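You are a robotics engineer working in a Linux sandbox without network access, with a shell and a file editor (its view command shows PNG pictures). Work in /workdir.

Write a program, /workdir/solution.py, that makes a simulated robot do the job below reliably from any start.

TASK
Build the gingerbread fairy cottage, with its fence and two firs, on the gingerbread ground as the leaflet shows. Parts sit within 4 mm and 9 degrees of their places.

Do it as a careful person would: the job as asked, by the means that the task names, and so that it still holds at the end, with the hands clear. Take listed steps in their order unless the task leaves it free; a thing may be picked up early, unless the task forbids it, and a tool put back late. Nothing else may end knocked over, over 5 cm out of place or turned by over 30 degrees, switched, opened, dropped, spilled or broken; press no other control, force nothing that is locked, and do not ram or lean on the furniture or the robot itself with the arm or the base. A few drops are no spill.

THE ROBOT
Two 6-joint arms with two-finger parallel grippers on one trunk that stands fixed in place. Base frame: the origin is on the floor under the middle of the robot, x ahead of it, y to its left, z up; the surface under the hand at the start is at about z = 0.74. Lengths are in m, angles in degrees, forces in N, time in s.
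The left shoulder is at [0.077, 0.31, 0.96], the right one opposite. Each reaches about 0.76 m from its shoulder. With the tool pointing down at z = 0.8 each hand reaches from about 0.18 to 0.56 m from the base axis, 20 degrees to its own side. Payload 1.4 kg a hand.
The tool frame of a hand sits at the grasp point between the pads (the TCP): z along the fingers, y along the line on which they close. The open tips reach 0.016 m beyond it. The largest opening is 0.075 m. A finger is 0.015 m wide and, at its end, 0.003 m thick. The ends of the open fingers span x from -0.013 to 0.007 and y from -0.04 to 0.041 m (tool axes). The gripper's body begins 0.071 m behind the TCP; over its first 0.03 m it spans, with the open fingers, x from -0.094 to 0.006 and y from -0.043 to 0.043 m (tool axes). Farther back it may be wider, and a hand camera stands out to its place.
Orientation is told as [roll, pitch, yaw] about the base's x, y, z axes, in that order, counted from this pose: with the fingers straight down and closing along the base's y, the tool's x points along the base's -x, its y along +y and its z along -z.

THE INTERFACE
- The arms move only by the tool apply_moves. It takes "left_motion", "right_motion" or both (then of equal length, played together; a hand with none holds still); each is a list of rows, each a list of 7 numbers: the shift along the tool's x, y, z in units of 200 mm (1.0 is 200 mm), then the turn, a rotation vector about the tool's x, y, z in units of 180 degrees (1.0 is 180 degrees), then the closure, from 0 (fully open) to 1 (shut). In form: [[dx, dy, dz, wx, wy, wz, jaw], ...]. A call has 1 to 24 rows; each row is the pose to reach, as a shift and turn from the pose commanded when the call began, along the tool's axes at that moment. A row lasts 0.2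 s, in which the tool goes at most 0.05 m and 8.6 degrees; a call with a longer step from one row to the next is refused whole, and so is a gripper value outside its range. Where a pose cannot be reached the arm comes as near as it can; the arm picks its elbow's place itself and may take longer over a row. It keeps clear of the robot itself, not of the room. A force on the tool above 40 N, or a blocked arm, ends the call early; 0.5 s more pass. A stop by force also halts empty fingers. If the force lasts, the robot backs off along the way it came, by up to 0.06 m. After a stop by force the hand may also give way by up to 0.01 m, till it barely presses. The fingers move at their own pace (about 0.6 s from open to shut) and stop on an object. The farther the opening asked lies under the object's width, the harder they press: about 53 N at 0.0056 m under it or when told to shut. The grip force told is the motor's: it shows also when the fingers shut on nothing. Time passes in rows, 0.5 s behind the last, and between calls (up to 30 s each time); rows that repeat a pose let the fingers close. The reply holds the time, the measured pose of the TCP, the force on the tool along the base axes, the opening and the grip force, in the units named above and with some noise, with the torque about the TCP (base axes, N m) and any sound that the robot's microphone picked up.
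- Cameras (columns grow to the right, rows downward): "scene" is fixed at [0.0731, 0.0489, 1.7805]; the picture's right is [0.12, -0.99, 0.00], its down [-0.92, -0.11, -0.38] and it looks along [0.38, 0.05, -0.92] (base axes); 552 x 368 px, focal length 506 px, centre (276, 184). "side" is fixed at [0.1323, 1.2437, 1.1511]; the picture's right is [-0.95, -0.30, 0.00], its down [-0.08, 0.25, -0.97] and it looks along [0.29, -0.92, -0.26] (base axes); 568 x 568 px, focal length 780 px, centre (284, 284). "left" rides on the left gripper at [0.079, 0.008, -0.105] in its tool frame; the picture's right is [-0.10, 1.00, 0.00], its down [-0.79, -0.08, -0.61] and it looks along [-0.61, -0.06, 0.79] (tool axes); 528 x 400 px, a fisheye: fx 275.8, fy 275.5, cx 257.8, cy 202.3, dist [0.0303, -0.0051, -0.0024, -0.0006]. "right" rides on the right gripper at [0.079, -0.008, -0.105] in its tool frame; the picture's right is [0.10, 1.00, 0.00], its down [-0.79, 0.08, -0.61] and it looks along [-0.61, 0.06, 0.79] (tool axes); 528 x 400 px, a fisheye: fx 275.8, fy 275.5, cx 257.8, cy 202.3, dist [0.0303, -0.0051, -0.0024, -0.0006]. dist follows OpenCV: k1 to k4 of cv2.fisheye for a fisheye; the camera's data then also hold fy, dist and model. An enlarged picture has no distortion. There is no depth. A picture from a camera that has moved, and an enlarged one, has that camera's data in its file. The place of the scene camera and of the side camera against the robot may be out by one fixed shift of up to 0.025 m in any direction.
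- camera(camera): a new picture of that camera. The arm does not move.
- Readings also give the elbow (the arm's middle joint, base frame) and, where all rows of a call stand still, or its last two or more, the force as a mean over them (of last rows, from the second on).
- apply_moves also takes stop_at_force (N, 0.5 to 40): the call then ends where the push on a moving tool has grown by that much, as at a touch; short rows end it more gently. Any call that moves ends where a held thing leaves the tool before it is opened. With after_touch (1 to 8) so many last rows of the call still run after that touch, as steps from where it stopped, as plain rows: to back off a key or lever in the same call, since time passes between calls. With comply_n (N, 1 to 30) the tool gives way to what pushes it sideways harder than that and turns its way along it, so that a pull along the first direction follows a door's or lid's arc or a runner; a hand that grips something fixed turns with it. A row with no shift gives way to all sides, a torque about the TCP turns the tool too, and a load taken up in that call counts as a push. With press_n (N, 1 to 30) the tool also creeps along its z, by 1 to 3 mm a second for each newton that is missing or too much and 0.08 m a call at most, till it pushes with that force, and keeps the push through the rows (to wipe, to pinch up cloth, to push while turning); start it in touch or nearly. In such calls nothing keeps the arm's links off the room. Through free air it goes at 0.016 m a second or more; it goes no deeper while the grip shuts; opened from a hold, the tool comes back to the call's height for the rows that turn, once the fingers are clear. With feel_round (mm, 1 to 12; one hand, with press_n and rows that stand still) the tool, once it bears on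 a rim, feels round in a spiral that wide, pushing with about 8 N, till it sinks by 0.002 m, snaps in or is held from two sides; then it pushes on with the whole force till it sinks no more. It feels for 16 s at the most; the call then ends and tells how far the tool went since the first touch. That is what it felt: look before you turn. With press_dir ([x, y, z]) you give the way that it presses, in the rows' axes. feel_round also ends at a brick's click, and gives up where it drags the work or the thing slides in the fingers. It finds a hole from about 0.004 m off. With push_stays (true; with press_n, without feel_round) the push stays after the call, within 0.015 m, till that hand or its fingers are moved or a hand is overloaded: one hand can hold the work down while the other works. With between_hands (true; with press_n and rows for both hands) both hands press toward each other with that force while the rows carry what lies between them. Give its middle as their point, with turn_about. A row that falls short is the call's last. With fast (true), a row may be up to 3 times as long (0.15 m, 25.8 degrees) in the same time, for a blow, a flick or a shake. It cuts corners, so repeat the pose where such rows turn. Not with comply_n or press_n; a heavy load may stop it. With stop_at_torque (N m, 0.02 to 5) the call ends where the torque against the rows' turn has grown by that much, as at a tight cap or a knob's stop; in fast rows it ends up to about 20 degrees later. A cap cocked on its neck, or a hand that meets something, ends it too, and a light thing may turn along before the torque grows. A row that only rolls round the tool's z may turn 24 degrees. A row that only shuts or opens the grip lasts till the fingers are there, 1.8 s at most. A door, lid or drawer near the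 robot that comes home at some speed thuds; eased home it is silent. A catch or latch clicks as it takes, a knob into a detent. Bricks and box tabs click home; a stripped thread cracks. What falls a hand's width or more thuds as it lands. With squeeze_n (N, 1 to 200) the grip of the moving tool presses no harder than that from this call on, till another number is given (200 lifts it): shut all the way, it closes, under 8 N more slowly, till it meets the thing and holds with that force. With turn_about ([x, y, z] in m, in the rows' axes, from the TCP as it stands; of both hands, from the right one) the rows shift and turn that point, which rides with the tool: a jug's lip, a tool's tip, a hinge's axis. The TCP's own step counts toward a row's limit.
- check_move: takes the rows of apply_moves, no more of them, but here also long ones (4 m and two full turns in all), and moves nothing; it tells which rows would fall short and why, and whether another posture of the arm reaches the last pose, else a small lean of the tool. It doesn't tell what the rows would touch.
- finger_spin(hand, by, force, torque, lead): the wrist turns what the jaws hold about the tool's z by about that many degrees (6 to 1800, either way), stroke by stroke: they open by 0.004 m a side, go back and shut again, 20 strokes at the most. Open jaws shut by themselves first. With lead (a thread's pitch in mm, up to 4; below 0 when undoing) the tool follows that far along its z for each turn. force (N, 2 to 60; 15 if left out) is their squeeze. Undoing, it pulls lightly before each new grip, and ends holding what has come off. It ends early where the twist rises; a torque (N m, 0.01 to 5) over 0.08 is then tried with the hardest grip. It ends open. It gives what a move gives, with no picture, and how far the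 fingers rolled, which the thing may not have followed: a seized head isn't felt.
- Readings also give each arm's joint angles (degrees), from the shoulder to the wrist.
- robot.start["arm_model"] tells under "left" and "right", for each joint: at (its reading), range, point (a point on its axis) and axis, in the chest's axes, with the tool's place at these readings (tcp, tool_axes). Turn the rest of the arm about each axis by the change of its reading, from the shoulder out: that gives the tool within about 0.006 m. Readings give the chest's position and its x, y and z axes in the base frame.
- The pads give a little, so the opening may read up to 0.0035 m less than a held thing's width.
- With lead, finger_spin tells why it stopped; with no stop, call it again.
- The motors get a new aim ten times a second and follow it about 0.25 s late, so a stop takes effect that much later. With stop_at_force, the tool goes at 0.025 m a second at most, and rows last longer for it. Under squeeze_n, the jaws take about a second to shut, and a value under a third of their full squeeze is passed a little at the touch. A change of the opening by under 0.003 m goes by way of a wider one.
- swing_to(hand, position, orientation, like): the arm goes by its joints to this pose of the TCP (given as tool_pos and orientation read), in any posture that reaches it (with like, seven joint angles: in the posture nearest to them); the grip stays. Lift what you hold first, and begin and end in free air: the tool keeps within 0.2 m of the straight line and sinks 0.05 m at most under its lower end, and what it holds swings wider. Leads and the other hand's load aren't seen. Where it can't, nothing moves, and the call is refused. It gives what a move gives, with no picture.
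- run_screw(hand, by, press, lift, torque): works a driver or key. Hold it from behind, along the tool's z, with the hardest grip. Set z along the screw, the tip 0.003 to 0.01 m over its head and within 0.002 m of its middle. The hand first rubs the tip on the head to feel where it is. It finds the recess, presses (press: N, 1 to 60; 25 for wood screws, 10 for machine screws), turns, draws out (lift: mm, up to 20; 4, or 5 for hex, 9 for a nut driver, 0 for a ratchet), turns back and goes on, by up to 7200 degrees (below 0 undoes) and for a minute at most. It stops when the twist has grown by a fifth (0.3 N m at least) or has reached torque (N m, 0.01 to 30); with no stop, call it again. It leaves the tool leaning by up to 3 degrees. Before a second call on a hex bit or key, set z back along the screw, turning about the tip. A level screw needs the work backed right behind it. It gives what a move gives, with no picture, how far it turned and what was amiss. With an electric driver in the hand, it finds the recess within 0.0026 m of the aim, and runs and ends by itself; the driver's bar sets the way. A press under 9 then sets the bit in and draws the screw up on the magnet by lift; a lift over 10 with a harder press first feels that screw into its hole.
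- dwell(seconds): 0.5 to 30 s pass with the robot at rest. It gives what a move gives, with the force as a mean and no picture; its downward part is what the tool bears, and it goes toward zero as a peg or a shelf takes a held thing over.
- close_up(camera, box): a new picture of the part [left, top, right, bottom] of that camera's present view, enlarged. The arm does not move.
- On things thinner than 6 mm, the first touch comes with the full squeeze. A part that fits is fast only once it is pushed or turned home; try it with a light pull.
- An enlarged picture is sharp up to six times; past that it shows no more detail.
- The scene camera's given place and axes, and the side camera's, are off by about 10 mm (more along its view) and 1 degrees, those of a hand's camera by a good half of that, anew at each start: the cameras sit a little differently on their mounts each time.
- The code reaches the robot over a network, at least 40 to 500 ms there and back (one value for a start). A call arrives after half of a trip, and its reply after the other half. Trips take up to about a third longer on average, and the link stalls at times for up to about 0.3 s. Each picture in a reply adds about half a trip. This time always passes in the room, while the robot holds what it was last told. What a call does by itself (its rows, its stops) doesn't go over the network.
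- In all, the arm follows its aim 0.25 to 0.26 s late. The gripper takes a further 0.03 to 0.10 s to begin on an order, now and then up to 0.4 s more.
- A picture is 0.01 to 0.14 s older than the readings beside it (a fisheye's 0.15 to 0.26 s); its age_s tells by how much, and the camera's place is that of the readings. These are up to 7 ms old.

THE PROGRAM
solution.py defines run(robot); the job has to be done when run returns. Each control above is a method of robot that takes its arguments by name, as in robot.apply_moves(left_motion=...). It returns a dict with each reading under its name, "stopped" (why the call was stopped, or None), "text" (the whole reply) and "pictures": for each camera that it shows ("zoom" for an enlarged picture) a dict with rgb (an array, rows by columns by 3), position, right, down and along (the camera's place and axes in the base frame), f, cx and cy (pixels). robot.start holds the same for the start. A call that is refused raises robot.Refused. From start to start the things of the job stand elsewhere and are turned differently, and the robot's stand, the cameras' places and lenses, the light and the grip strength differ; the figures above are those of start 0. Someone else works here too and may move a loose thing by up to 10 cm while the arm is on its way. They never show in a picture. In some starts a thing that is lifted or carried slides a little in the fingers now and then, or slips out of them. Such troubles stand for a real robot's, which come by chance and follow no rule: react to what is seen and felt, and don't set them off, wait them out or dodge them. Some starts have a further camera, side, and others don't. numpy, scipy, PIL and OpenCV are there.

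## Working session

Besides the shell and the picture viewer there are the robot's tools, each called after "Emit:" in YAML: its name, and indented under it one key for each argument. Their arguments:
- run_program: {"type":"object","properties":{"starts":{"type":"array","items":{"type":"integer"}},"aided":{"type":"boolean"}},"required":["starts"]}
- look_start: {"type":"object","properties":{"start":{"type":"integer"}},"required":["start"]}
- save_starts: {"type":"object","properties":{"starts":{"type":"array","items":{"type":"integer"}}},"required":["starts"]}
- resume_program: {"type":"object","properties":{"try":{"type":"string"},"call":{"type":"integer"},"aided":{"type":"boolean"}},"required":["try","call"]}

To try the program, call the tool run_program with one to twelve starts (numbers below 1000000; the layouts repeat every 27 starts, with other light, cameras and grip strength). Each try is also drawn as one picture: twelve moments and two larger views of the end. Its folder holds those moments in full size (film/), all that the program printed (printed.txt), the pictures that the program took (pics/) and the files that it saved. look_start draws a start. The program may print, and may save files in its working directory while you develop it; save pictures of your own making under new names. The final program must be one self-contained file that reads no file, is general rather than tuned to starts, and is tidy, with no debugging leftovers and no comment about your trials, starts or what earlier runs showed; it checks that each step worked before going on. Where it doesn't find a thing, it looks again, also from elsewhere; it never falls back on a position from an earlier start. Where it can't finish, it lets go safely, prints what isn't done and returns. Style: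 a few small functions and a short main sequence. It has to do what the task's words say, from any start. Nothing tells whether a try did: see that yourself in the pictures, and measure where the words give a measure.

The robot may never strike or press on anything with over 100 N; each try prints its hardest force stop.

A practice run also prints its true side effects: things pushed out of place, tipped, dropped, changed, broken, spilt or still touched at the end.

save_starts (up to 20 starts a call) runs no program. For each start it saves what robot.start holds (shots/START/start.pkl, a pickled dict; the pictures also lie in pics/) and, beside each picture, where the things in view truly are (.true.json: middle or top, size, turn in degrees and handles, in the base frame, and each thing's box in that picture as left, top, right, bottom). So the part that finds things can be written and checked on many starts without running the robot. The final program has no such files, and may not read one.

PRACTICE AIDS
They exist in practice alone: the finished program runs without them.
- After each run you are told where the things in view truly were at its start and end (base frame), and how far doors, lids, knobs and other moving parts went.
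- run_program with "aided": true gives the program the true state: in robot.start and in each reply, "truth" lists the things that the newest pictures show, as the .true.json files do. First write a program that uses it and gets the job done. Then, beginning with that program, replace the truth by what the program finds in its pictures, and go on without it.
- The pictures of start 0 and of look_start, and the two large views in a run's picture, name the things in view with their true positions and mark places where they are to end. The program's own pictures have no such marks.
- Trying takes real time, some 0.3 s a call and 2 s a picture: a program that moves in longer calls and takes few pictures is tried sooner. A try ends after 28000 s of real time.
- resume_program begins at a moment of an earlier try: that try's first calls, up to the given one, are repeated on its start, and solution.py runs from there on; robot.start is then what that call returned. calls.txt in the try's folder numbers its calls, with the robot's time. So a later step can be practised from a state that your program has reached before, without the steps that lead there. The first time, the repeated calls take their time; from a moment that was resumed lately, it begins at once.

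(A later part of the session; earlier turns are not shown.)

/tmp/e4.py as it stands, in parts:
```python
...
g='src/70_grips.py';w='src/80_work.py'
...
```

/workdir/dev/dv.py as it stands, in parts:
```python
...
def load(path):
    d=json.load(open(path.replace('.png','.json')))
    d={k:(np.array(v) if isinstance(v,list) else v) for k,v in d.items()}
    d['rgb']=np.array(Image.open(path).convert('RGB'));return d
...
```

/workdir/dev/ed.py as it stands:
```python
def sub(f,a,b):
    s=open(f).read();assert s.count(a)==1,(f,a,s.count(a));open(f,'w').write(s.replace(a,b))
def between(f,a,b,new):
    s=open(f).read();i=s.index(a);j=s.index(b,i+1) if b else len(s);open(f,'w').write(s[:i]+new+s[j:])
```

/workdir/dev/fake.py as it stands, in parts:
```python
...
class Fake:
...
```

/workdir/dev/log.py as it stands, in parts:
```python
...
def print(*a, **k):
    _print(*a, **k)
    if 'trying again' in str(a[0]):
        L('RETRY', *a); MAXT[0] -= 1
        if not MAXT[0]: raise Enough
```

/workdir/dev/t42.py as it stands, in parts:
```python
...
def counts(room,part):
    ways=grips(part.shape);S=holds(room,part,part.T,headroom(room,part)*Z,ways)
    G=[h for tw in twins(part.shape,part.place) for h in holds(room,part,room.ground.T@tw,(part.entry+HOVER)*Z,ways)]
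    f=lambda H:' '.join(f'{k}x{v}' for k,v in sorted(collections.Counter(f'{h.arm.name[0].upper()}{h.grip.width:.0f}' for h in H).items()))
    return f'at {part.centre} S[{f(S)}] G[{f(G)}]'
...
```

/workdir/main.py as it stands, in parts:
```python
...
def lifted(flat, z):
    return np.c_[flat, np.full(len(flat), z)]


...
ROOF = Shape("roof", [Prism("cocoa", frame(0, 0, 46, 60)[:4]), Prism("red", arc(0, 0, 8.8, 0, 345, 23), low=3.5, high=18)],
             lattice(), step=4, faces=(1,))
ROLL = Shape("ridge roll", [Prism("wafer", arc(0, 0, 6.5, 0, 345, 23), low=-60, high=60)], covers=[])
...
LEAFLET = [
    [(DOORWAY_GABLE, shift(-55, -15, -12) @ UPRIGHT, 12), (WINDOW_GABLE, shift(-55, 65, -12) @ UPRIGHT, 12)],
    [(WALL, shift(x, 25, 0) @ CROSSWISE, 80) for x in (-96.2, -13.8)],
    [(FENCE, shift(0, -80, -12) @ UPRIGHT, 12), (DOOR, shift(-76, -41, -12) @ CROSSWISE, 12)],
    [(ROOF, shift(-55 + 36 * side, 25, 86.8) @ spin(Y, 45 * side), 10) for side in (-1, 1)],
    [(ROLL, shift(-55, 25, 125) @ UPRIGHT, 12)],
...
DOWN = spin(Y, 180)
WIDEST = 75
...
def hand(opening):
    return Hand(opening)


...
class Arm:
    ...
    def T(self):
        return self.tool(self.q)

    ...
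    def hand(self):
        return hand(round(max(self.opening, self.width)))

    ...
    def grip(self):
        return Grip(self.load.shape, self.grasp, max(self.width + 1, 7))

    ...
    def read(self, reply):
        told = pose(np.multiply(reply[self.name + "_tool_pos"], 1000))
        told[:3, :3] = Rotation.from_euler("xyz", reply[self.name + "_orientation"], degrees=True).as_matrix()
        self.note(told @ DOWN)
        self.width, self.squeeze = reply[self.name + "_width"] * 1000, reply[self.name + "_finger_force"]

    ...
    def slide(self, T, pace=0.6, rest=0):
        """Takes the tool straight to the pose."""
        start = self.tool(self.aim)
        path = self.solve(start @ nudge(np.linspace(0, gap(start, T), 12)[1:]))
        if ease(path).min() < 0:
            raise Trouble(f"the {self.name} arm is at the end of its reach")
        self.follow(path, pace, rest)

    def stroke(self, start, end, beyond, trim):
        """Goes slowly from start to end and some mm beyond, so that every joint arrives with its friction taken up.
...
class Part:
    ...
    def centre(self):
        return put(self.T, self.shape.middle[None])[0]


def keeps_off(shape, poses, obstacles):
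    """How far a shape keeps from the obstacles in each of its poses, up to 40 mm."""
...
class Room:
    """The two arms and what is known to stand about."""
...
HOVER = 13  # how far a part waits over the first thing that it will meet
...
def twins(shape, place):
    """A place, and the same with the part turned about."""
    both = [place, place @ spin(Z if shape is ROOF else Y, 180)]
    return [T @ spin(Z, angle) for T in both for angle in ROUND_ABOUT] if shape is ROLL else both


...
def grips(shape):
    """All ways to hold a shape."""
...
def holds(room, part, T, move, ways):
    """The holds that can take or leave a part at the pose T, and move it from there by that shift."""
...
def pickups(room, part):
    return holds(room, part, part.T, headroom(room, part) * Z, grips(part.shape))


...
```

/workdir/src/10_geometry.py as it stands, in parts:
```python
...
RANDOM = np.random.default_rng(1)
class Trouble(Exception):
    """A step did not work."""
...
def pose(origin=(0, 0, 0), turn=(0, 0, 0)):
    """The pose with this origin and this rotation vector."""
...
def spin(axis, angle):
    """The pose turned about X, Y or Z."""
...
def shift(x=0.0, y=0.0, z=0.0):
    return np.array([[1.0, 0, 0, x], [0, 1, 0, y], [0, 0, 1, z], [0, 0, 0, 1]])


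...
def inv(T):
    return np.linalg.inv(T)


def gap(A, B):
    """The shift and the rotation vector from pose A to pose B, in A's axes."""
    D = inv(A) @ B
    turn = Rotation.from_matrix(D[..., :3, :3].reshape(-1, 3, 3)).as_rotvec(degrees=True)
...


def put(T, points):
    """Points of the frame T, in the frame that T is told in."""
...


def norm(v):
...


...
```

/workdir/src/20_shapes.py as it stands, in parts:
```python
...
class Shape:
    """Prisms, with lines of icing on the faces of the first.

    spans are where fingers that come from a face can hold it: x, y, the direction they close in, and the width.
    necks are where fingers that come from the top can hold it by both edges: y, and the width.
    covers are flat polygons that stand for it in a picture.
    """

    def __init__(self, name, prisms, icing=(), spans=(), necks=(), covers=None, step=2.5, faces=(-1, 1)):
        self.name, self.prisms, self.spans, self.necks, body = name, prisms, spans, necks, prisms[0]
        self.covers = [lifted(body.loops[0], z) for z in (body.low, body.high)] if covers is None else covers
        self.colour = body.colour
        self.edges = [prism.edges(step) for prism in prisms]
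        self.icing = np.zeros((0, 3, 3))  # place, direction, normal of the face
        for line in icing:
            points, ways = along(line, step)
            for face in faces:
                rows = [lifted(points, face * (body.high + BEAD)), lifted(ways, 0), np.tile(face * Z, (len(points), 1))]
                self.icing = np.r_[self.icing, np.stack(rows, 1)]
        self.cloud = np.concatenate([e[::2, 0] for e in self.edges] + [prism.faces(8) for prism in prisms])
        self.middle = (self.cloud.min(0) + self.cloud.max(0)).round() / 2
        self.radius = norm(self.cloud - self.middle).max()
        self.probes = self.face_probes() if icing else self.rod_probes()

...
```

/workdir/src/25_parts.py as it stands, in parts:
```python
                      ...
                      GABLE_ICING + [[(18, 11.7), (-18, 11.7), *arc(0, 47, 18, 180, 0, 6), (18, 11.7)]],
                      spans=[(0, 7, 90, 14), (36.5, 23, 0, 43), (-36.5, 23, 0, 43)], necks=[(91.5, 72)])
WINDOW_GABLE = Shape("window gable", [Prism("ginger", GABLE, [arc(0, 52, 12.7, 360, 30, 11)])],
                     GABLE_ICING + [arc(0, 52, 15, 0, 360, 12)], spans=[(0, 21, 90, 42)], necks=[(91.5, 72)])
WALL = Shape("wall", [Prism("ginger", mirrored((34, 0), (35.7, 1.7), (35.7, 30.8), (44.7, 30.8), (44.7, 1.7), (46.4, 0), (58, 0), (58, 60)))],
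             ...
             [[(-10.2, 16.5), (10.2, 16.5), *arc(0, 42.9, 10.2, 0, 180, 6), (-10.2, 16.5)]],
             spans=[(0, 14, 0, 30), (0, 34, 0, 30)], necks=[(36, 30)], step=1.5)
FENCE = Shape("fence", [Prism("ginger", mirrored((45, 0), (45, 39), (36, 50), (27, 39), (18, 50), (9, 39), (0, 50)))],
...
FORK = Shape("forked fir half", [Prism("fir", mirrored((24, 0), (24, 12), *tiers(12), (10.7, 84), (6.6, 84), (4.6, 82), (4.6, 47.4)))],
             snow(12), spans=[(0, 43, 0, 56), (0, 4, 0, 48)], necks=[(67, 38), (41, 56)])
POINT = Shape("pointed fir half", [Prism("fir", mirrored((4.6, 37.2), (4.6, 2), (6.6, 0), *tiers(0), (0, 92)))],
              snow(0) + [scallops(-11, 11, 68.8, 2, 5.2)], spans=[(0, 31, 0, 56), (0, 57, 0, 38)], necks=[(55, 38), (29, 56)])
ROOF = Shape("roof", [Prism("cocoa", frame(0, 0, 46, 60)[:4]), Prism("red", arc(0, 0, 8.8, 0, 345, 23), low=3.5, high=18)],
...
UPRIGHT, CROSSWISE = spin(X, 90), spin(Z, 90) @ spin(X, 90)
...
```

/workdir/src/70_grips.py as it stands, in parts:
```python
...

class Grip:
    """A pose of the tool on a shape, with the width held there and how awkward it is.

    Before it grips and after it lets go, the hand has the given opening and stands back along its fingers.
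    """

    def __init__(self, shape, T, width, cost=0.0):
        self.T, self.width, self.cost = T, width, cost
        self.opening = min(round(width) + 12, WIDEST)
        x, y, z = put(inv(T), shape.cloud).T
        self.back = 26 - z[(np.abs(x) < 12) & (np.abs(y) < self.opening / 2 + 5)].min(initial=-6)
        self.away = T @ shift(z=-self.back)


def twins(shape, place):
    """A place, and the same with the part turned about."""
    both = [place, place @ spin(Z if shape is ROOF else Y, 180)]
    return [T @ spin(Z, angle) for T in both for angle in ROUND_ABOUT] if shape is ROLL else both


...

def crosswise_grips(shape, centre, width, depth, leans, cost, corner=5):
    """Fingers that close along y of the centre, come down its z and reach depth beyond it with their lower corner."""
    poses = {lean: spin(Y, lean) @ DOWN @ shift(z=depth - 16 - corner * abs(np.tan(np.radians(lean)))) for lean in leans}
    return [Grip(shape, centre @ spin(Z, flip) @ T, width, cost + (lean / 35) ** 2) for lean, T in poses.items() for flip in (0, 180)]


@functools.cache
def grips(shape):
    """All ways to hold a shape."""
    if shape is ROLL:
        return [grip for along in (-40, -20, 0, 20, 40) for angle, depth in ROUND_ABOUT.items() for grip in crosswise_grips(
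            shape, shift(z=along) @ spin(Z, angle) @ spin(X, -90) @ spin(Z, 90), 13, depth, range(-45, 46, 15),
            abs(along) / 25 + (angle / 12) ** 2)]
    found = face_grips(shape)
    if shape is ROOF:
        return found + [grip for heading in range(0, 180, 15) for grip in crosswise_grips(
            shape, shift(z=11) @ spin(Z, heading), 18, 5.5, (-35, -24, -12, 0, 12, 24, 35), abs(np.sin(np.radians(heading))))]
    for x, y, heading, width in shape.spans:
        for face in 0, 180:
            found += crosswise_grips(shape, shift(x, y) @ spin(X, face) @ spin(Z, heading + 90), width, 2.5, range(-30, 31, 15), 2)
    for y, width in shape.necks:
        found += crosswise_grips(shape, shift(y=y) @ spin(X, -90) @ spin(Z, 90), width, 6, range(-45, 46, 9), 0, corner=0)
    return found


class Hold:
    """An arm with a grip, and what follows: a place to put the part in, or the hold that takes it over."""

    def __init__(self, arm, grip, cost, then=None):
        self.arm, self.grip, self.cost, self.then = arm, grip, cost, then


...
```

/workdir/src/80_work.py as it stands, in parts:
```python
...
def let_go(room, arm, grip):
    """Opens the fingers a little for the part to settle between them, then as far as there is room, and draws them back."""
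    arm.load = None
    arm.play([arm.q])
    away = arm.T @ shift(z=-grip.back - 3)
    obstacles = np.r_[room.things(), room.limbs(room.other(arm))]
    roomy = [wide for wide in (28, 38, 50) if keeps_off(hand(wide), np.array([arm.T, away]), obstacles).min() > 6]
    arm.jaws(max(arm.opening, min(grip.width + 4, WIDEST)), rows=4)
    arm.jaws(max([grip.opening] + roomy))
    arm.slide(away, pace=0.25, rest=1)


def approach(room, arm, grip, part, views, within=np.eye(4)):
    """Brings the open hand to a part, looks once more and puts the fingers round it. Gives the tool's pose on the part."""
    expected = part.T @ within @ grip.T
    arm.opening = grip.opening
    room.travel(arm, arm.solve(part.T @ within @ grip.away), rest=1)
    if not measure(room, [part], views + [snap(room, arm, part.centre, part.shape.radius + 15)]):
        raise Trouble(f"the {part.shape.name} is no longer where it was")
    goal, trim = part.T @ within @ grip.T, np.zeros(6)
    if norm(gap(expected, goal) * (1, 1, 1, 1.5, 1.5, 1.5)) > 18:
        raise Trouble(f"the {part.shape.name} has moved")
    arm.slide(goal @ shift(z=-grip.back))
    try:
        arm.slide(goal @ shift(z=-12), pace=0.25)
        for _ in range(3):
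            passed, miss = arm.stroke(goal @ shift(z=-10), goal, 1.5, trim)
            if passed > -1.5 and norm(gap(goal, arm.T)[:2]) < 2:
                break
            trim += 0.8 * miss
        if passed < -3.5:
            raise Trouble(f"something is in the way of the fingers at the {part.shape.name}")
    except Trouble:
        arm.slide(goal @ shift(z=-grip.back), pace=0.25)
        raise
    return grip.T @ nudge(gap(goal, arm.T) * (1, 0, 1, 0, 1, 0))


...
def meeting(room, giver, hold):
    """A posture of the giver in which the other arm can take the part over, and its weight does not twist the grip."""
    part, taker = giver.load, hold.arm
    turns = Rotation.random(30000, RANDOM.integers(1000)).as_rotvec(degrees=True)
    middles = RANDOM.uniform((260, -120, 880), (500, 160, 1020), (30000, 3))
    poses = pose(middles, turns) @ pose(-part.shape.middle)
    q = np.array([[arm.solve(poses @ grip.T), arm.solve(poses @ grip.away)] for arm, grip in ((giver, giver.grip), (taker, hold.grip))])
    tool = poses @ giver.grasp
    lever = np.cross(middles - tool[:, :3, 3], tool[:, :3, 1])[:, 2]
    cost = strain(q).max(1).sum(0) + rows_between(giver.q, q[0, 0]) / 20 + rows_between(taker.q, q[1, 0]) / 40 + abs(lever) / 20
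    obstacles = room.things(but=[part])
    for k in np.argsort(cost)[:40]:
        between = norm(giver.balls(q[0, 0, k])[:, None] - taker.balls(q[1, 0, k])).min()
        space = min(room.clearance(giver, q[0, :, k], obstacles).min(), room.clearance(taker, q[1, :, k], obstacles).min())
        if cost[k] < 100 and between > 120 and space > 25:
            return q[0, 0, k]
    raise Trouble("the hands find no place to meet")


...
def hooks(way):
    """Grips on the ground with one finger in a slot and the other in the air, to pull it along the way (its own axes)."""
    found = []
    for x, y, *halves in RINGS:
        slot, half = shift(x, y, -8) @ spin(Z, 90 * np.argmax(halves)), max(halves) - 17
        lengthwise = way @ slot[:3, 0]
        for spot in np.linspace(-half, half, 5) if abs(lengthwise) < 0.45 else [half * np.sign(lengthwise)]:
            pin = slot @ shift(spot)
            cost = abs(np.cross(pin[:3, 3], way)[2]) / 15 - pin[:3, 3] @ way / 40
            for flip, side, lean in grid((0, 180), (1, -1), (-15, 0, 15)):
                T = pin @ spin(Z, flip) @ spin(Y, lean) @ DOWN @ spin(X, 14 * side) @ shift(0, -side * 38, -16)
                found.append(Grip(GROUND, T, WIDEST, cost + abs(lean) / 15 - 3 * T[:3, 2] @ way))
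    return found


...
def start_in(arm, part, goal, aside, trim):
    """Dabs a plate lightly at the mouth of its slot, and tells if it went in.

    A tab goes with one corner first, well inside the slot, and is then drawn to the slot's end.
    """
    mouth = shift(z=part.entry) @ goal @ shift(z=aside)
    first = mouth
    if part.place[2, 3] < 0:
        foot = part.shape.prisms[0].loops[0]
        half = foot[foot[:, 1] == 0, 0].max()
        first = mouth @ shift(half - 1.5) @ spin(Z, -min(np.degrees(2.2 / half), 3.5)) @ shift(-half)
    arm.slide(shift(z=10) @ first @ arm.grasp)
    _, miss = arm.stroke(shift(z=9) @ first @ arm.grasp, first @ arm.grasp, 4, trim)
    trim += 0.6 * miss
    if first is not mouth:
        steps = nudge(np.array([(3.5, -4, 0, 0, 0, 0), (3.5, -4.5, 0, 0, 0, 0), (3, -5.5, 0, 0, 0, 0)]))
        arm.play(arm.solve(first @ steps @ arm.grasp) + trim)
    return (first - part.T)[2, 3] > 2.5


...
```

```bash
cd /workdir; cat src/30_vision.py
```

```text
# ---------------------------------------------------------------- measuring in pictures

# log(red / green) and log(green / blue) of each material under neutral light, and how far they may stray
COLOURS = dict(ginger=(0.42, 0.42, 0.16), red=(0.73, 0.16, 0.22), fir=(-0.26, 0.48, 0.14), lawn=(-0.1, 0.52, 0.14),
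               cocoa=(0.33, 0.18, 0.12), wafer=(0.19, 0.48, 0.11))
DENTED = dict(COLOURS, red=(0.64, 0.19, 0.24), fir=(-0.17, 0.44, 0.18))  # the same once fingers have left their mark
FIRM = np.zeros(3)  # the squash of a thing that no hand has gripped


class View:
    """An undistorted picture with the pose of its camera, and the hands and other things that may hide something."""

    def __init__(self, picture, T, target, hands=(), colours=COLOURS):
        self.T, self.f, self.centre = T, float(picture["f"]), np.float32([picture["cx"], picture["cy"]])
        self.range, self.colours = norm(target - T[:3, 3]), colours
        self.hands = self.blockers = list(hands)
        rgb = cv2.GaussianBlur(np.float32(picture["rgb"]), (0, 0), 0.8)
        red, green, blue = cv2.split(np.log(rgb + 3))
        self.layers = cv2.merge([red - green, green - blue, green / 2, np.log(rgb[..., 2] + 30)])

    def pixels(self, seen):
        """Where points of the camera's frame show."""
        return self.centre + self.f * seen[..., :2] / np.maximum(seen[..., 2:], 1)


def sample(image, pixels):
    pixels = np.float32(pixels)
    return cv2.remap(image, pixels[..., 0], pixels[..., 1], cv2.INTER_LINEAR)


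def likeness(layers, colour):
    """From 0 to 1, how well a colour matches a material."""
    *wanted, leeway = colour
    return 1 / (1 + (norm(layers[..., :2] - np.float32(wanted)) / leeway) ** 4)


def in_sight(eye, points, blockers):
    """Which points no blocker hides. A blocker is a shape with its pose."""
    free = np.ones(len(points), bool)
    for shape, T in blockers:
        local = put(inv(T), np.r_[points, [eye]])
        start, way, length = local[:-1], unit(local[-1] - local[:-1]), norm(local[-1] - local[:-1]) - 35
        nearest = np.einsum("ni,ni->n", shape.middle - start, way)
        near = np.nonzero(free & (norm(start + nearest[:, None] * way - shape.middle) < shape.radius))[0]
        steps = (nearest[near, None] + np.arange(-shape.radius, shape.radius, 5)).clip(3, length[near, None])
        free[near] = shape.distance(start[near, None] + steps[..., None] * way[near, None]).min(1) > -1
    return free


def features(shape, T, eye, blockers, every=1):
    """The icing and the outlines that show from the eye: (is icing, colour, rows of place, direction, outward).

    Left out are outlines with icing in front of them, and a foot that may stand in a rack.
    """
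    local = put(inv(T), eye[None])[0]
    facing = np.einsum("ni,ni->n", shape.icing[:, 2], unit(local - shape.icing[:, 0]))
    groups = [(True, shape.prisms[0].colour, shape.icing[facing > 0.2][::every])]
    beads = shape.icing[facing > -0.02, 0][::every] - local
    for prism, edges in zip(shape.prisms, shape.edges):
        outline = edges[np.einsum("nki,ni->nk", edges[:, 2:], local - edges[:, 0]).prod(1) < 0][::every]
        rays = outline[:, 0] - local
        depth = unit(rays) @ beads.T
        outline = outline[~np.any((norm(beads) ** 2 - depth ** 2 < 2 ** 2) & (depth < norm(rays)[:, None]), 1)]
        groups.append((False, prism.colour, np.concatenate([outline[:, :2], outline[:, 2:].sum(1, keepdims=True)], 1)))
    points = put(T, np.concatenate([rows[:, 0] for _, _, rows in groups]))
    standing = put(T, shape.cloud)[:, 2].max() > LAWN + 25
    free = in_sight(eye, points, blockers) & (points[:, 2] > (RACK + 1) * standing)
    shares = np.split(free, np.cumsum([len(rows) for _, _, rows in groups]))
    return [(icing, colour, rows[share]) for (icing, colour, rows), share in zip(groups, shares) if share.any()]


def insight(shape, T, eye, blockers):
    """What a picture from the eye would tell about a pose, as an information matrix."""
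    total, local = np.zeros((6, 6)), put(inv(T), eye[None])[0]
    for icing, _, rows in features(shape, T, eye, blockers, every=4):
        across = unit(np.cross(rows[:, 1], local - rows[:, 0]))
        J = np.c_[across, np.cross(rows[:, 0] - shape.middle, across) / shape.radius]
        total += J.T @ J * (1 if icing else 0.4)
    return total * 300 / norm(local - shape.middle)


def trace(view, seen, icing, colour, rows, reach):
    """Seeks each feature across its line, up to reach from where the pose seen from the camera puts it.

    Gives rows of the place on the shape, the line's normal in the picture and the pixel found,
    and how many features lie in the picture at all.
    """
    place = put(seen, rows[:, 0])
    pixel, ahead, outward = (view.pixels(place + step) for step in
                             (0, rows[:, 1] @ seen[:3, :3].T, rows[:, 2] @ seen[:3, :3].T))
    normal = unit(ahead - pixel) @ np.array([[0, 1], [-1, 0]])
    normal *= np.where(np.einsum("ni,ni->n", normal, outward - pixel) < 0, -1, 1)[:, None]
    shown = np.all((pixel > 4) & (pixel < np.array(view.layers.shape[1::-1]) - 5), 1)
    if not shown.any():
        return np.zeros((0, 7)), 0
    rows, pixel, normal = rows[shown], pixel[shown], normal[shown]
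    step = max(0.25 * view.f / np.median(place[:, 2]), 0.4)  # pixels for a quarter of a mm
    span = 8 if icing else 5
    count = round(4 * reach) + span
    offsets = np.arange(-count, count + 1) * step
    profile = sample(view.layers, pixel[:, None] + offsets[:, None] * normal[:, None])
    match = likeness(profile, view.colours[colour])
    before, here, after = np.s_[:, :-2 * span], np.s_[:, span:-span], np.s_[:, 2 * span:]
    if icing:
        bright = gaussian_filter1d(profile[..., 3], 2, axis=1)
        gate = (bright[here] - np.maximum(bright[before], bright[after])) * np.maximum(match[before], match[after]) / 0.3
        strength = bright[here]
    else:
        strength = norm(gaussian_filter1d(profile[..., :3], 1.5, axis=1, order=1))[here]
        gate = match[before] - match[after] / (1 + (norm(profile[before] - profile[after]) / 0.45) ** 4)
    peak = (strength[:, 1:-1] >= strength[:, :-2]) & (strength[:, 1:-1] > strength[:, 2:]) & (gate[:, 1:-1] > 0.3)
    offsets = offsets[span:-span]
    merit = peak * np.minimum(gate[:, 1:-1], 1) * (2 - np.abs(offsets[1:-1]) / offsets[-1])
    found = np.nonzero(peak.any(1))[0]
    best = merit[found].argmax(1) + 1
    a, b, c = (strength[found, best + k] for k in (-1, 0, 1))
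    offset = offsets[best] + step * 0.5 * (a - c) / (a - 2 * b + c)
    return np.c_[rows[found, 0], normal[found], pixel[found] + offset[:, None] * normal[found]], len(rows)


def misses(view, seen, traced):
    """By how many mm the traced features miss, and how that changes with the thing's pose and size and the camera's pose."""
    place, normal = put(seen, traced[:, :3]), traced[:, 3:5]
    miss = np.einsum("ni,ni->n", view.pixels(place) - traced[:, 5:], normal) * place[:, 2] / view.f
    slope = np.c_[normal, -np.einsum("ni,ni->n", normal, place[:, :2]) / place[:, 2]]
    own, point = slope @ unit(seen[:3, :3].T).T, traced[:, :3] * norm(seen[:3, :3].T)
    return miss, np.c_[own, np.radians(np.cross(point, own)), own * point, -slope, -np.radians(np.cross(place, slope))]


def fit(things, views, reaches=(5, 4, 3, 2, 1.5, 1, 1)):
    """Adjusts things and cameras together until the shapes lie on the pictures; the last camera stays as it is.

    things: for each its shape, its presumed pose, how far that may be off (six numbers, own axes)
    and by what share it may be squashed along each axis. Each picture's blur may shift all outlines a little.
    Gives the poses, and for each thing and view the share of its features that agree.
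    """
    shapes, count = [thing[0] for thing in things], len(things)
    poses = presumed = np.array([thing[1] for thing in things] + [view.T for view in views])
    doubts = np.full((len(poses), 9), 1e-4)
    doubts[:count] += [np.r_[off, squash] for _, _, off, squash in things]
    extra = usual = -0.5 * doubts[:, 6:]  # the strain of a thing, the blur of a picture
    doubts[count:-1, :6], doubts[count:, 6] = (1.5, 1.5, 1.5, 0.3, 0.3, 0.3), 0.2
    groups = [(k, count + j, group) for k, shape in enumerate(shapes) for j, view in enumerate(views)
              for group in features(shape, poses[k], view.T[:3, 3], [*zip(shapes, poses), *view.blockers])]

    def seen(k, j):
        return views[j - count], inv(poses[j]) @ poses[k] * np.exp([*extra[k], 0])

    for reach in reaches:
        traces = [(k, j, not group[0], *trace(*seen(k, j), *group, reach)) for k, j, group in groups]
        for _ in range(3):
            H, g = np.diag(doubts.ravel() ** -2), (np.c_[gap(presumed, poses), extra - usual] / doubts ** 2).ravel()
            agree, shown = np.zeros((count, len(views))), np.full((count, len(views)), 20.0)
            for k, j, outline, traced, number in traces:
                miss, J = misses(*seen(k, j), traced)
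                miss, J = miss + outline * extra[j, 0], np.c_[J, np.full(len(J), outline)]
                at, weighted = np.r_[9 * k:9 * k + 9, 9 * j:9 * j + 7], J.T * (2 / (1 + (miss / (0.35 * reach)) ** 2) ** 2)
                H[np.ix_(at, at)] += weighted @ J
                g[at] += weighted @ miss
                agree[k, j - count] += np.sum(np.abs(miss) < 0.6)
                shown[k, j - count] += number
            change = -np.linalg.solve(H, g).reshape(-1, 9)
            poses, extra = poses @ nudge(change[:, :6]), extra + change[:, 6:]
    return poses[:count], agree / shown


# ---------------------------------------------------------------- seeking in pictures

def unexplained(view):
    """A mask of the pixels that no blocker covers."""
    mask = np.ones(view.layers.shape[:2], np.uint8)
    for shape, T in view.blockers:
        for cover in shape.covers:
            seen = put(inv(view.T) @ T, cover)
            if seen[:, 2].min() > 20:
                cv2.fillPoly(mask, [np.int32(view.pixels(seen))], 0)
    return cv2.erode(mask, np.ones((3, 3), np.uint8))


def hints(view, shape):
    """Maps of a picture for a shape's probes (its material, its second material, icing), and its pixels to the mm."""
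    scale = view.f / view.range
    kernel = np.ones((2 * round(2 * scale) + 3,) * 2, np.uint8)
    lines = cv2.morphologyEx(view.layers[..., 3], cv2.MORPH_TOPHAT, kernel)
    maps = [likeness(view.layers, view.colours[prism.colour]) for prism in (shape.prisms[0], shape.prisms[-1])]
    maps[0] = cv2.morphologyEx(maps[0], cv2.MORPH_CLOSE, kernel)
    maps.append((lines / 0.35).clip(0, 1) * maps[0])
    return cv2.merge(maps) * unexplained(view)[..., None], scale


def guesses(view, shape, rests, count=30000):
    """Poses that put a point of the shape on a pixel of its colour; rests are its poses but for place and heading."""
    rows, columns = np.nonzero(hints(view, shape)[0][..., 0] > 0.6)
    if len(rows) < 30:
        return np.zeros((0, 4, 4))
    rays = lifted((np.c_[columns, rows] - view.centre)[RANDOM.integers(len(rows), size=count)] / view.f, 1) @ view.T[:3, :3].T
    poses = spin(Z, RANDOM.uniform(0, 360, count)) @ RANDOM.choice(rests, count)
    points = put(poses, RANDOM.choice(shape.probes[shape.probes[:, 3] > 0, :3], (count, 1)))[:, 0]
    poses[:, :3, 3] += view.T[:3, 3] + rays * (points[:, 2:] - view.T[2, 3]) / np.minimum(rays[:, 2:], -0.1) - points
    return poses


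def rating(shape, poses, views, maps, every):
    """How well the shape's probes, in each of the poses, match the pictures."""
    points, weights = shape.probes[::every, :3], shape.probes[::every, 3:] * every
    total = np.zeros(len(poses))
    for view, image in zip(views, maps):
        for first in range(0, len(poses), 2000):
            seen = np.float32(inv(view.T) @ poses[first:first + 2000])
            seen[np.einsum("ni,ni->n", seen[:, :3, 2], seen[:, :3, 3]) > 0, :, 2] *= -1  # the face towards the camera
            found = sample(image, view.pixels(put(seen, points)))
            total[first:first + 2000] += found.reshape(len(seen), -1) @ weights.ravel()
    return total / len(views)


def seek(shape, poses, spread, views):
    """The best few poses that can be bred from the given ones, varied by spread along their own axes."""
    sharp = [hints(view, shape) for view in views]
    for blur, rounds in (3, ((7, 1500, 0), (2, 200, 1), (2, 100, 0.6))), (1, ((1, 60, 0.5), (1, 30, 0.3), (1, 6, 0.15))):
        maps = [cv2.GaussianBlur(image, (0, 0), blur * scale) for image, scale in sharp]
        for every, keep, scale in rounds:
            if scale:
                changes = nudge(RANDOM.normal(size=(1500 // len(poses) + 1, len(poses), 6)) * spread * scale)
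                poses = np.r_[poses, (poses @ changes).reshape(-1, 4, 4)]
            poses = poses[np.argsort(-rating(shape, poses, views, maps, every))]
            cells = np.round(put(poses, shape.middle[None])[:, 0] / 12)
            _, firsts = np.unique(cells, axis=0, return_index=True)
            poses = poses[np.union1d(np.sort(firsts)[:keep // 2], np.arange(min(keep // 2, len(poses))))]
    return poses, rating(shape, poses, views, maps, 1)
```

```bash
cd /workdir; cat > /tmp/e1.py <<'EOF'
exec(open('dev/ed.py').read())
G='src/70_grips.py';W='src/80_work.py';P='src/25_parts.py';S='src/20_shapes.py'
sub(P,"(-36.5, 23, 0, 43)], necks=[(91.5, 72)])","(-36.5, 23, 0, 43)], neck=(83, 73))")
sub(P,"spans=[(0, 21, 90, 42)], necks=[(91.5, 72)])","spans=[(0, 21, 90, 42)], neck=(83, 73))")
sub(P,"necks=[(36, 30)]","neck=(29, 30)")
sub(P,"necks=[(67, 38), (41, 56)]","neck=(61, 38)")
sub(P,"necks=[(55, 38), (29, 56)]","neck=(49, 38)")
sub(S,"    necks are where fingers that come from the top can hold it by both edges: y, and the width.","    neck is where fingers that come from the top can hold it by both edges: how far down they go, and the width.")
sub(S,"spans=(), necks=(), covers","spans=(), neck=None, covers")
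sub(S,"self.spans, self.necks, body = name, prisms, spans, necks, prisms[0]","self.spans, self.neck, body = name, prisms, spans, neck, prisms[0]")
between(G,"class Grip:","def twins",'''class Grip:
    """A pose of the tool on a shape, with the width held there and how awkward it is.

    Before it grips and after it lets go, the hand has the given opening and stands back:
    along its fingers, or up the plate where it holds that by the neck.
    """

    def __init__(self, shape, T, width, cost=0.0):
        self.T, self.width, self.cost = T, width, cost
        self.opening = min(round(width) + 12, WIDEST)
        self.by_neck = shape.neck is not None and abs(T[0, 1]) > 0.9 and T[1, 2] < -0.57
        x, y, z = put(inv(T), shape.cloud).T
        self.out = T[1, :3] if self.by_neck else -Z
        self.back = 30 if self.by_neck else 26 - z[(np.abs(x) < 12) & (np.abs(y) < self.opening / 2 + 5)].min(initial=-6)
        self.away = T @ pose(self.out * self.back)


''')
between(G,"def crosswise_grips","@functools.cache\ndef grips",'''def crosswise_grips(shape, centre, width, depth, leans, cost):
    """Fingers that close along y of the centre, come down its z and reach depth beyond it with their lower corner."""
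    poses = {lean: spin(Y, lean) @ DOWN @ shift(z=depth - 16 - 5 * abs(np.tan(np.radians(lean)))) for lean in leans}
    return [Grip(shape, centre @ spin(Z, flip) @ T, width, cost + (lean / 35) ** 2) for lean, T in poses.items() for flip in (0, 180)]


def neck_grips(shape, y, width):
    """Fingers that come from the top on both edges of a plate, with their lower corner in the middle of the edge."""
    poses = {lean: spin(Y, lean) @ DOWN @ shift(np.clip(lean / 5, -6, 6), 0, -16) for lean in range(-45, 46, 9)}
    return [Grip(shape, shift(y=y) @ spin(X, -90) @ spin(Z, flip) @ T, width, (lean / 35) ** 2) for lean, T in poses.items() for flip in (90, -90)]


''')
between(G,"    for y, width in shape.necks:","\n\nclass Hold",'''    return found + (neck_grips(shape, *shape.neck) if shape.neck else [])
''')
sub(W,"away = arm.T @ shift(z=-grip.back - 3)","away = arm.T @ pose(grip.out * (grip.back + 3))")
between(W,"    arm.slide(goal @ shift(z=-grip.back))\n    try:","    return grip.T @ nudge",'''    arm.slide(goal @ pose(grip.out * grip.back))
    try:
        arm.slide(goal @ pose(grip.out * 12), pace=0.25)
        for _ in range(3):
            passed, miss = arm.stroke(goal @ pose(grip.out * 10), goal, 1.5, trim)
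            if passed > -1.5 - grip.by_neck and norm(np.cross(gap(goal, arm.T)[:3], grip.out)) < 2:
                break
            trim += 0.8 * miss
        if passed < -3.5 - grip.by_neck:
            raise Trouble(f"something is in the way of the fingers at the {part.shape.name}")
    except Trouble:
        arm.slide(goal @ pose(grip.out * grip.back), pace=0.25)
        raise
''')
sub(W,"slot, half = shift(x, y, -8) @","slot, half = shift(x, y) @")
sub(W,"spin(X, 14 * side) @ shift(0, -side * 38, -16)","spin(X, 9 * side) @ shift(0, -side * 39, -9)")
sub(W,'''    turns = Rotation.random(30000, RANDOM.integers(1000)).as_rotvec(degrees=True)
    middles = RANDOM.uniform((260, -120, 880), (500, 160, 1020), (30000, 3))
    poses = pose(middles, turns) @ pose(-part.shape.middle)
''','''    turns = pose(turn=Rotation.random(30000, RANDOM.integers(1000)).as_rotvec(degrees=True))
    if giver.grip.by_neck or hold.grip.by_neck:
        turns = spin(Z, RANDOM.uniform(0, 360, 30000)) @ UPRIGHT
    middles = RANDOM.uniform((260, -120, 860), (500, 160, 1020), (30000, 3))
    poses = pose(middles) @ turns @ pose(-part.shape.middle)
''')
sub(W,'''    A tab goes with one corner first, well inside the slot, and is then drawn to the slot's end.
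    """
    mouth = shift(z=part.entry) @ goal @ shift(z=aside)
''','''    A tab goes with one corner first, well inside the slot, and is then drawn to the slot's end.
    A plate that is held by the neck is left to hang as it will.
    """
    swing = np.clip(gap(goal, part.T)[3], -6, 6) * arm.grip.by_neck
    mouth = shift(z=part.entry) @ goal @ shift(z=aside) @ spin(X, swing)
''')
EOF
python3 /tmp/e1.py; sed -n 26,66p src/10_geometry.py; ./build.sh none; ls runs/023_start2 runs/023_start8 | head -60
```

```text
# ---------------------------------------------------------------- poses

def pose(origin=(0, 0, 0), turn=(0, 0, 0)):
    """The pose with this origin and this rotation vector."""
    origin, turn = np.broadcast_arrays(np.asarray(origin, float), np.asarray(turn, float))
    T = np.zeros(origin.shape[:-1] + (4, 4))
    axes = Rotation.from_rotvec(np.radians(turn).reshape(-1, 3)).as_matrix()
    T[..., :3, :3] = axes.reshape(origin.shape + (3,))
    T[..., :3, 3] = origin
    T[..., 3, 3] = 1
    return T


def spin(axis, angle):
    """The pose turned about X, Y or Z."""
    angle = np.radians(angle)
    i, j = (axis.argmax() + 1) % 3, (axis.argmax() + 2) % 3
    T = np.zeros(np.shape(angle) + (4, 4)) + np.eye(4)
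    T[..., i, i] = T[..., j, j] = np.cos(angle)
    T[..., j, i], T[..., i, j] = np.sin(angle), -np.sin(angle)
    return T


def shift(x=0.0, y=0.0, z=0.0):
    return np.array([[1.0, 0, 0, x], [0, 1, 0, y], [0, 0, 1, z], [0, 0, 0, 1]])


def nudge(six):
    """The pose for six numbers: a shift and a rotation vector."""
    return pose(six[..., :3], six[..., 3:])


def inv(T):
    return np.linalg.inv(T)


def gap(A, B):
    """The shift and the rotation vector from pose A to pose B, in A's axes."""
    D = inv(A) @ B
    turn = Rotation.from_matrix(D[..., :3, :3].reshape(-1, 3, 3)).as_rotvec(degrees=True)
    return np.concatenate([D[..., :3, 3], turn.reshape(D.shape[:-2] + (3,))], -1)
runs/023_start2:
calls.pkl
calls.txt
film
film.png
log.txt
meas.pkl
pics
printed.txt
solution.py
state115.pkl
state216.pkl
state285.pkl
state34.pkl
state346.pkl
state350.pkl
state84.pkl

runs/023_start8:
calls.pkl
calls.txt
film
film.png
log.txt
meas.pkl
pics
printed.txt
solution.py
state35.pkl
```

```bash
cd /workdir; grep -n "STATE\|pull\|plan\|RETRY\|towed" runs/023_start2/log.txt | sed 's/cpu *[0-9]* //; s/  */ /g' | cut -c1-170 | head -40; cat dev/fake.py | head -40; cat dev/dv.py | head -60
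```

```text
2: 34 88 STATE learnt
54: 84 195 STATE surveyed
55: 84 195 pull [-112.7 -126. 0. ] [537.7 176. ] -176
64: 113 286 towed ground [-112.7 -126. 0. ] [426.3 50.9 754.8] [array([ 0. , 0.3, 0.1, -0.3, 0.2, 0.1]), array([ 0. , 0.7, 0.3, -0.4, -0. , -0.3])]
66: 115 290 pull [0. 0. 0.] [430.3 66.5] -170
67: 115 290 STATE drawn
69: 117 321 plan doorway gable left w72 tips [-0. 86.6 3.5] z [-0. -0.81 0.59] cost 1.5;
95: 168 396 RETRY the doorway gable does not go in; trying again
97: 170 399 plan doorway gable left w70 tips [ 0. 86.4 -4.7] z [-0.01 -0.59 0.81] cost 0.8;
123: 216 476 STATE built doorway gable
125: 218 480 plan window gable left w72 tips [ 0. 87.3 -4.2] z [ 0. -0.71 -0.71] cost 2.3;
132: 229 504 RETRY the left arm was stopped: stopped in row 5 (left hand): the held thing left the tool; the commanded pose is now the measured one; trying again
134: 231 508 plan window gable left w9 tips [ 0. 88.7 -4.6] z [ 0. -0.71 -0.71] cost 0.7;
136: 233 515 RETRY the window gable slipped out of the left hand; trying again
159: 263 582 plan window gable left w72 tips [ 0. 87.3 -4.2] z [ 0. -0.71 -0.71] cost 2.8;
168: 281 618 RETRY the window gable slipped out of the left hand; trying again
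173: 285 625 STATE built window gable
200: 346 752 STATE checked doorway gable
204: 350 762 STATE checked window gable
206: 352 766 plan wall 
210: 365 794 towed wall [-49.9 3.7 -0. ] [454.4 422.5 778.3] [array([ 0.2, 0.6, -0.4, 0.2, 0. , -0.1]), array([-0.2, -0. , -0.7, 0.2, -0.3, 0.1])]
214: 369 802 plan wall 
216: 369 802 RETRY no hand can bring the wall to its place; trying again
219: 373 810 plan wall 
221: 373 810 RETRY no hand can bring the wall to its place; trying again
224: 377 817 plan wall 
226: 377 817 RETRY no hand can bring the wall to its place; trying again
229: 381 824 plan wall 
231: 381 824 RETRY no hand can bring the wall to its place; trying again
234: 385 831 plan wall 
236: 385 831 RETRY no hand can bring the wall to its place; trying again
"kinematic stand-in for the robot: checks rows, gives blank pictures"
from dv import *
class Refused(Exception): pass
class Fake:
    Refused=Refused
    def __init__(s,n):
        s.start=pickle.load(open(f'/workdir/shots/{n}/start.pkl','rb'));s.t=0;s.T={};s.w={'left':.075,'right':.075};s.mount={};s.calls=0
        for h in s.w:
            T=pose(np.array(s.start[h+'_tool_pos'])*1e3);T[:3,:3]=Rotation.from_euler('xyz',s.start[h+'_orientation'],degrees=True).as_matrix();s.T[h]=T@DOWN
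            s.mount[h]=inv(s.T[h])@camera_pose(s.start['pictures'][h])
    def reply(s):
        r={'t':s.t,'stopped':None};s.calls+=1
        for h in s.w:
            r[h+'_tool_pos']=s.T[h][:3,3]/1e3;r[h+'_orientation']=Rotation.from_matrix((s.T[h]@inv(DOWN))[:3,:3]).as_euler('xyz',degrees=True);r[h+'_width']=s.w[h];r[h+'_contact_force']=[0,0,0];r[h+'_finger_force']=0
        return r
    def swing_to(s,hand,position,orientation): return s.reply()
    def dwell(s,seconds): return s.reply()
    def camera(s,camera): return {'pictures':{camera:s.start['pictures'][camera]}}
    def apply_moves(s,**kw):
        for h in s.w:
            if h+'_motion' in kw:
                rows=np.array(kw[h+'_motion']);assert 1<=len(rows)<=24
                T=s.T[h]@nudge(np.r_[np.zeros((1,6)),rows[:,:6]]*(200,200,200,180,180,180));g=gap(T[:-1],T[1:])
                assert norm(g[:,:3]).max()<50 and norm(g[:,3:]).max()<8.6,g
                s.T[h]=T[-1];s.w[h]=.075*(1-rows[-1,6]);s.t+=.2*len(rows)+.8
        return s.reply()
    def close_up(s,camera,box):
        C=s.T[camera]@s.mount[camera];s.t+=2.5
        return {'pictures':{'zoom':dict(rgb=np.zeros((528,528,3),np.uint8),f=600,cx=264,cy=264,position=C[:3,3]/1e3,right=C[:3,0],down=C[:3,1],along=C[:3,2])}}
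import sys,json,pickle,time
sys.path.insert(0,'/workdir')
import main as M
from main import *
from PIL import Image
np.set_printoptions(precision=2,suppress=True,linewidth=170)
def load(path):
    d=json.load(open(path.replace('.png','.json')))
    d={k:(np.array(v) if isinstance(v,list) else v) for k,v in d.items()}
    d['rgb']=np.array(Image.open(path).convert('RGB'));return d
def camT(p):
    R=np.c_[p['right'],p['down'],p['along']];u,_,v=np.linalg.svd(R)
    T=np.eye(4);T[:3,:3]=u@v;T[:3,3]=np.array(p['position'])*1e3;return T
def save(f,im): Image.fromarray(np.uint8(im)).save(f)
def tile(ims,cols,f=None):
    h=max(i.shape[0] for i in ims);w=max(i.shape[1] for i in ims);rows=-(-len(ims)//cols)
    o=np.zeros((h*rows,w*cols,3),np.uint8)
    for k,i in enumerate(ims): o[k//cols*h:k//cols*h+i.shape[0],k%cols*w:k%cols*w+i.shape[1]]=i
    if f: save(f,o)
    return o
def rectify(rgb,view,T,xr,yr,z,s=6,lines=(),gridstep=10,gain=1.4):
    xs=np.arange(xr[0],xr[1],1/s)+.5/s;ys=np.arange(yr[1],yr[0],-1/s)-.5/s
    A,B=np.meshgrid(xs,ys)
    uv=view.pixels(put(inv(view.T)@T,np.stack([A,B,0*A+z],-1))).astype(np.float32)
    im=np.uint8(np.clip(cv2.remap(rgb,uv[...,0],uv[...,1],cv2.INTER_CUBIC)*gain,0,255))
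    o=im.copy()
    if gridstep:
      for x in range(int(np.ceil(xr[0]/gridstep))*gridstep,int(xr[1]),gridstep):
        u=int((x-xr[0])*s);cv2.line(o,(u,0),(u,im.shape[0]),(0,255,255),1)
      for y in range(int(np.ceil(yr[0]/gridstep))*gridstep,int(yr[1]),gridstep):
        v=int((yr[1]-y)*s);cv2.line(o,(0,v),(im.shape[1],v),(0,255,255),1)
      im=cv2.addWeighted(im,.7,o,.3,0)
      for x in range(int(np.ceil(xr[0]/10))*10,int(xr[1]),10): cv2.putText(im,str(x),(int((x-xr[0])*s)+1,10),0,.4,(0,0,255))
      for y in range(int(np.ceil(yr[0]/10))*10,int(yr[1]),10): cv2.putText(im,str(y),(0,int((yr[1]-y)*s)-2),0,.4,(0,0,255))
    for p in lines:
        cv2.circle(im,(int(((p[0]-xr[0])*s-.5)*8),int(((yr[1]-p[1])*s-.5)*8)),10,(0,80,255),-1,cv2.LINE_AA,3)
    return im
def overlay(rgb,view,items,scale=1):
    im=cv2.resize(np.uint8(rgb),None,fx=scale,fy=scale,interpolation=cv2.INTER_CUBIC)
    for shape,T in items:
        for icing,colour,rows in features(shape,T,view.T[:3,3],list(items)+list(view.blockers)):
            for u,v in (view.pixels(put(inv(view.T)@T,rows[:,0]))+.5)*scale-.5:
                if abs(u)<5e3 and abs(v)<5e3: cv2.circle(im,(int(u*8),int(v*8)),8,(255,0,255) if icing else (0,255,255),-1,cv2.LINE_AA,3)
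    return im
def calls(run):
    out=[]
    with open(f'/workdir/runs/{run}/calls.pkl','rb') as f:
        while True:
            try: out.append(pickle.load(f))
            except Exception: return out
def pic(c):
    p=dict(list(c[2]['pictures'].values())[0]);p['rgb']=cv2.imdecode(p['rgb'],1);return p
exec(open('/workdir/dev/rec.py').read().split('def truth_pose')[1].join(['def truth_pose','']))
def truths(n):
    things={}
    for cam in('scene','side'):
        for t in json.load(open(f'/workdir/shots/{n}/pics/000_{cam}.true.json'))['things']: things[tuple(t['centre'])]=t
    return [(s,T) for s,T in map(truth_pose,things.values()) if s]
def room9(n):
    "calibrated room and views of run 009"
```

```bash
cd /workdir; cat > dev/st.py <<'EOF'
from fake import *
import collections
np.set_printoptions(precision=1,suppress=True,linewidth=220)
def room_at(run,call):
    s=pickle.load(open(f'/workdir/runs/{run}/state{call}.pkl','rb'));room=M.Room(Fake(0))
    for a,d,k in zip(room.arms,s['arms'],s['loads']): a.__dict__.update(d);a.load=None if k is None else room.parts[k]
    room.ground.T,room.leaflet,room.colours=s['ground'],s['leaflet'],s['colours']
    for p,e in zip(room.parts,s['parts']):
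        vars(p).update(e)
        if p.place is not None: p.place=next(pl for st in LEAFLET for _,pl,_ in st if np.allclose(pl,p.place))
    return room
EOF
cd dev; cat > t50.py <<'EOF'
from st import *
from t42 import counts
room=room_at('023_start2',350)
print(room.ground.T[:3,3],[a.offset for a in room.arms],[gap(np.eye(4),a.base) for a in room.arms])
part=room.parts[2];print(counts(room,part),(room.ground.T@part.place)[:3,3])
print(room.leaflet[:,0].min())
room.leaflet=room.leaflet[:0];print(counts(room,part))
room=room_at('023_start2',285)
trial=copy.copy(room);trial.leaflet=room.leaflet[:0];built=np.zeros((0,4))
for k,part in enumerate(room.parts):
    trial.parts=room.parts[k:]
    starts={(h.arm,h.grip) for h in pickups(trial,part)}
    free=[(twin,[g for g in grips(part.shape) if keeps_off(hand(g.opening),twin@[g.T,g.away],built).min()>2]) for twin in twins(part.shape,part.place)]
    trial.parts,built=[],np.r_[built,lifted(put(part.place,part.shape.cloud),0)]
    o=[]
    for dx in 0,-30,-60,-90:
        goals=[h for twin,ways in free for h in holds(trial,part,shift(dx)@room.ground.T@twin,(part.entry+HOVER)*Z,ways)]
        o.append((len(goals),sum((g.arm,g.grip) in starts for g in goals)))
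    print(part.shape.name,len(starts),[len(w) for _,w in free][:2],o)
racked=[p for p in room.parts if p.shape not in(ROOF,ROLL)]
print([(p.shape.name[:4],p.centre[:2].round()) for p in room.parts])
EOF
python3 t50.py
```

```text
[430.  67. 762.] [array([-0.,  1.,  0.,  1.,  0., -2.]), array([-0.,  1.,  0., -2., -1.,  0.])] [array([22., 10., -4.,  0., -1.,  0.]), array([ 7., -1.,  3., -0., -1., -0.])]
at [502. 418. 776.] S[L7x65] G[] [529.  57. 762.]
714.8246514326003
at [502. 418. 776.] S[L7x65] G[]
doorway gable 39 [220, 220] [(82, 39), (94, 39), (102, 39), (100, 33)]
window gable 40 [168, 168] [(86, 40), (98, 40), (112, 40), (134, 40)]
wall 65 [36, 36] [(2, 1), (10, 9), (14, 13), (18, 15)]
wall 54 [36, 36] [(18, 13), (24, 13), (30, 13), (32, 13)]
fence 61 [146, 146] [(64, 12), (64, 16), (58, 14), (42, 8)]
door 45 [62, 61] [(24, 1), (24, 1), (18, 1), (18, 1)]
roof 105 [174, 174] [(14, 0), (12, 0), (12, 0), (14, 2)]
roof 71 [168, 168] [(378, 100), (384, 98), (372, 94), (300, 73)]
ridge roll 55 [290, 210] [(696, 39), (832, 59), (986, 74), (1030, 75)]
forked fir half 20 [139, 139] [(67, 7), (64, 4), (47, 5), (36, 5)]
forked fir half 15 [118, 118] [(94, 14), (80, 13), (60, 9), (43, 4)]
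pointed fir half 3 [62, 64] [(25, 1), (21, 0), (11, 0), (11, 0)]
pointed fir half 3 [62, 60] [(43, 3), (33, 0), (26, 0), (20, 0)]
[('door', array([485.,  92.])), ('wind', array([498.,  12.])), ('wall', array([502., 418.])), ('wall', array([552., 414.])), ('fenc', array([ 501., -228.])), ('door', array([ 489., -130.])), ('roof', array([377., 454.])), ('roof', array([439., 613.])), ('ridg', array([ 354., -263.])), ('fork', array([ 540., -132.])), ('fork', array([ 553., -236.])), ('poin', array([ 591., -124.])), ('poin', array([ 604., -233.]))]
```

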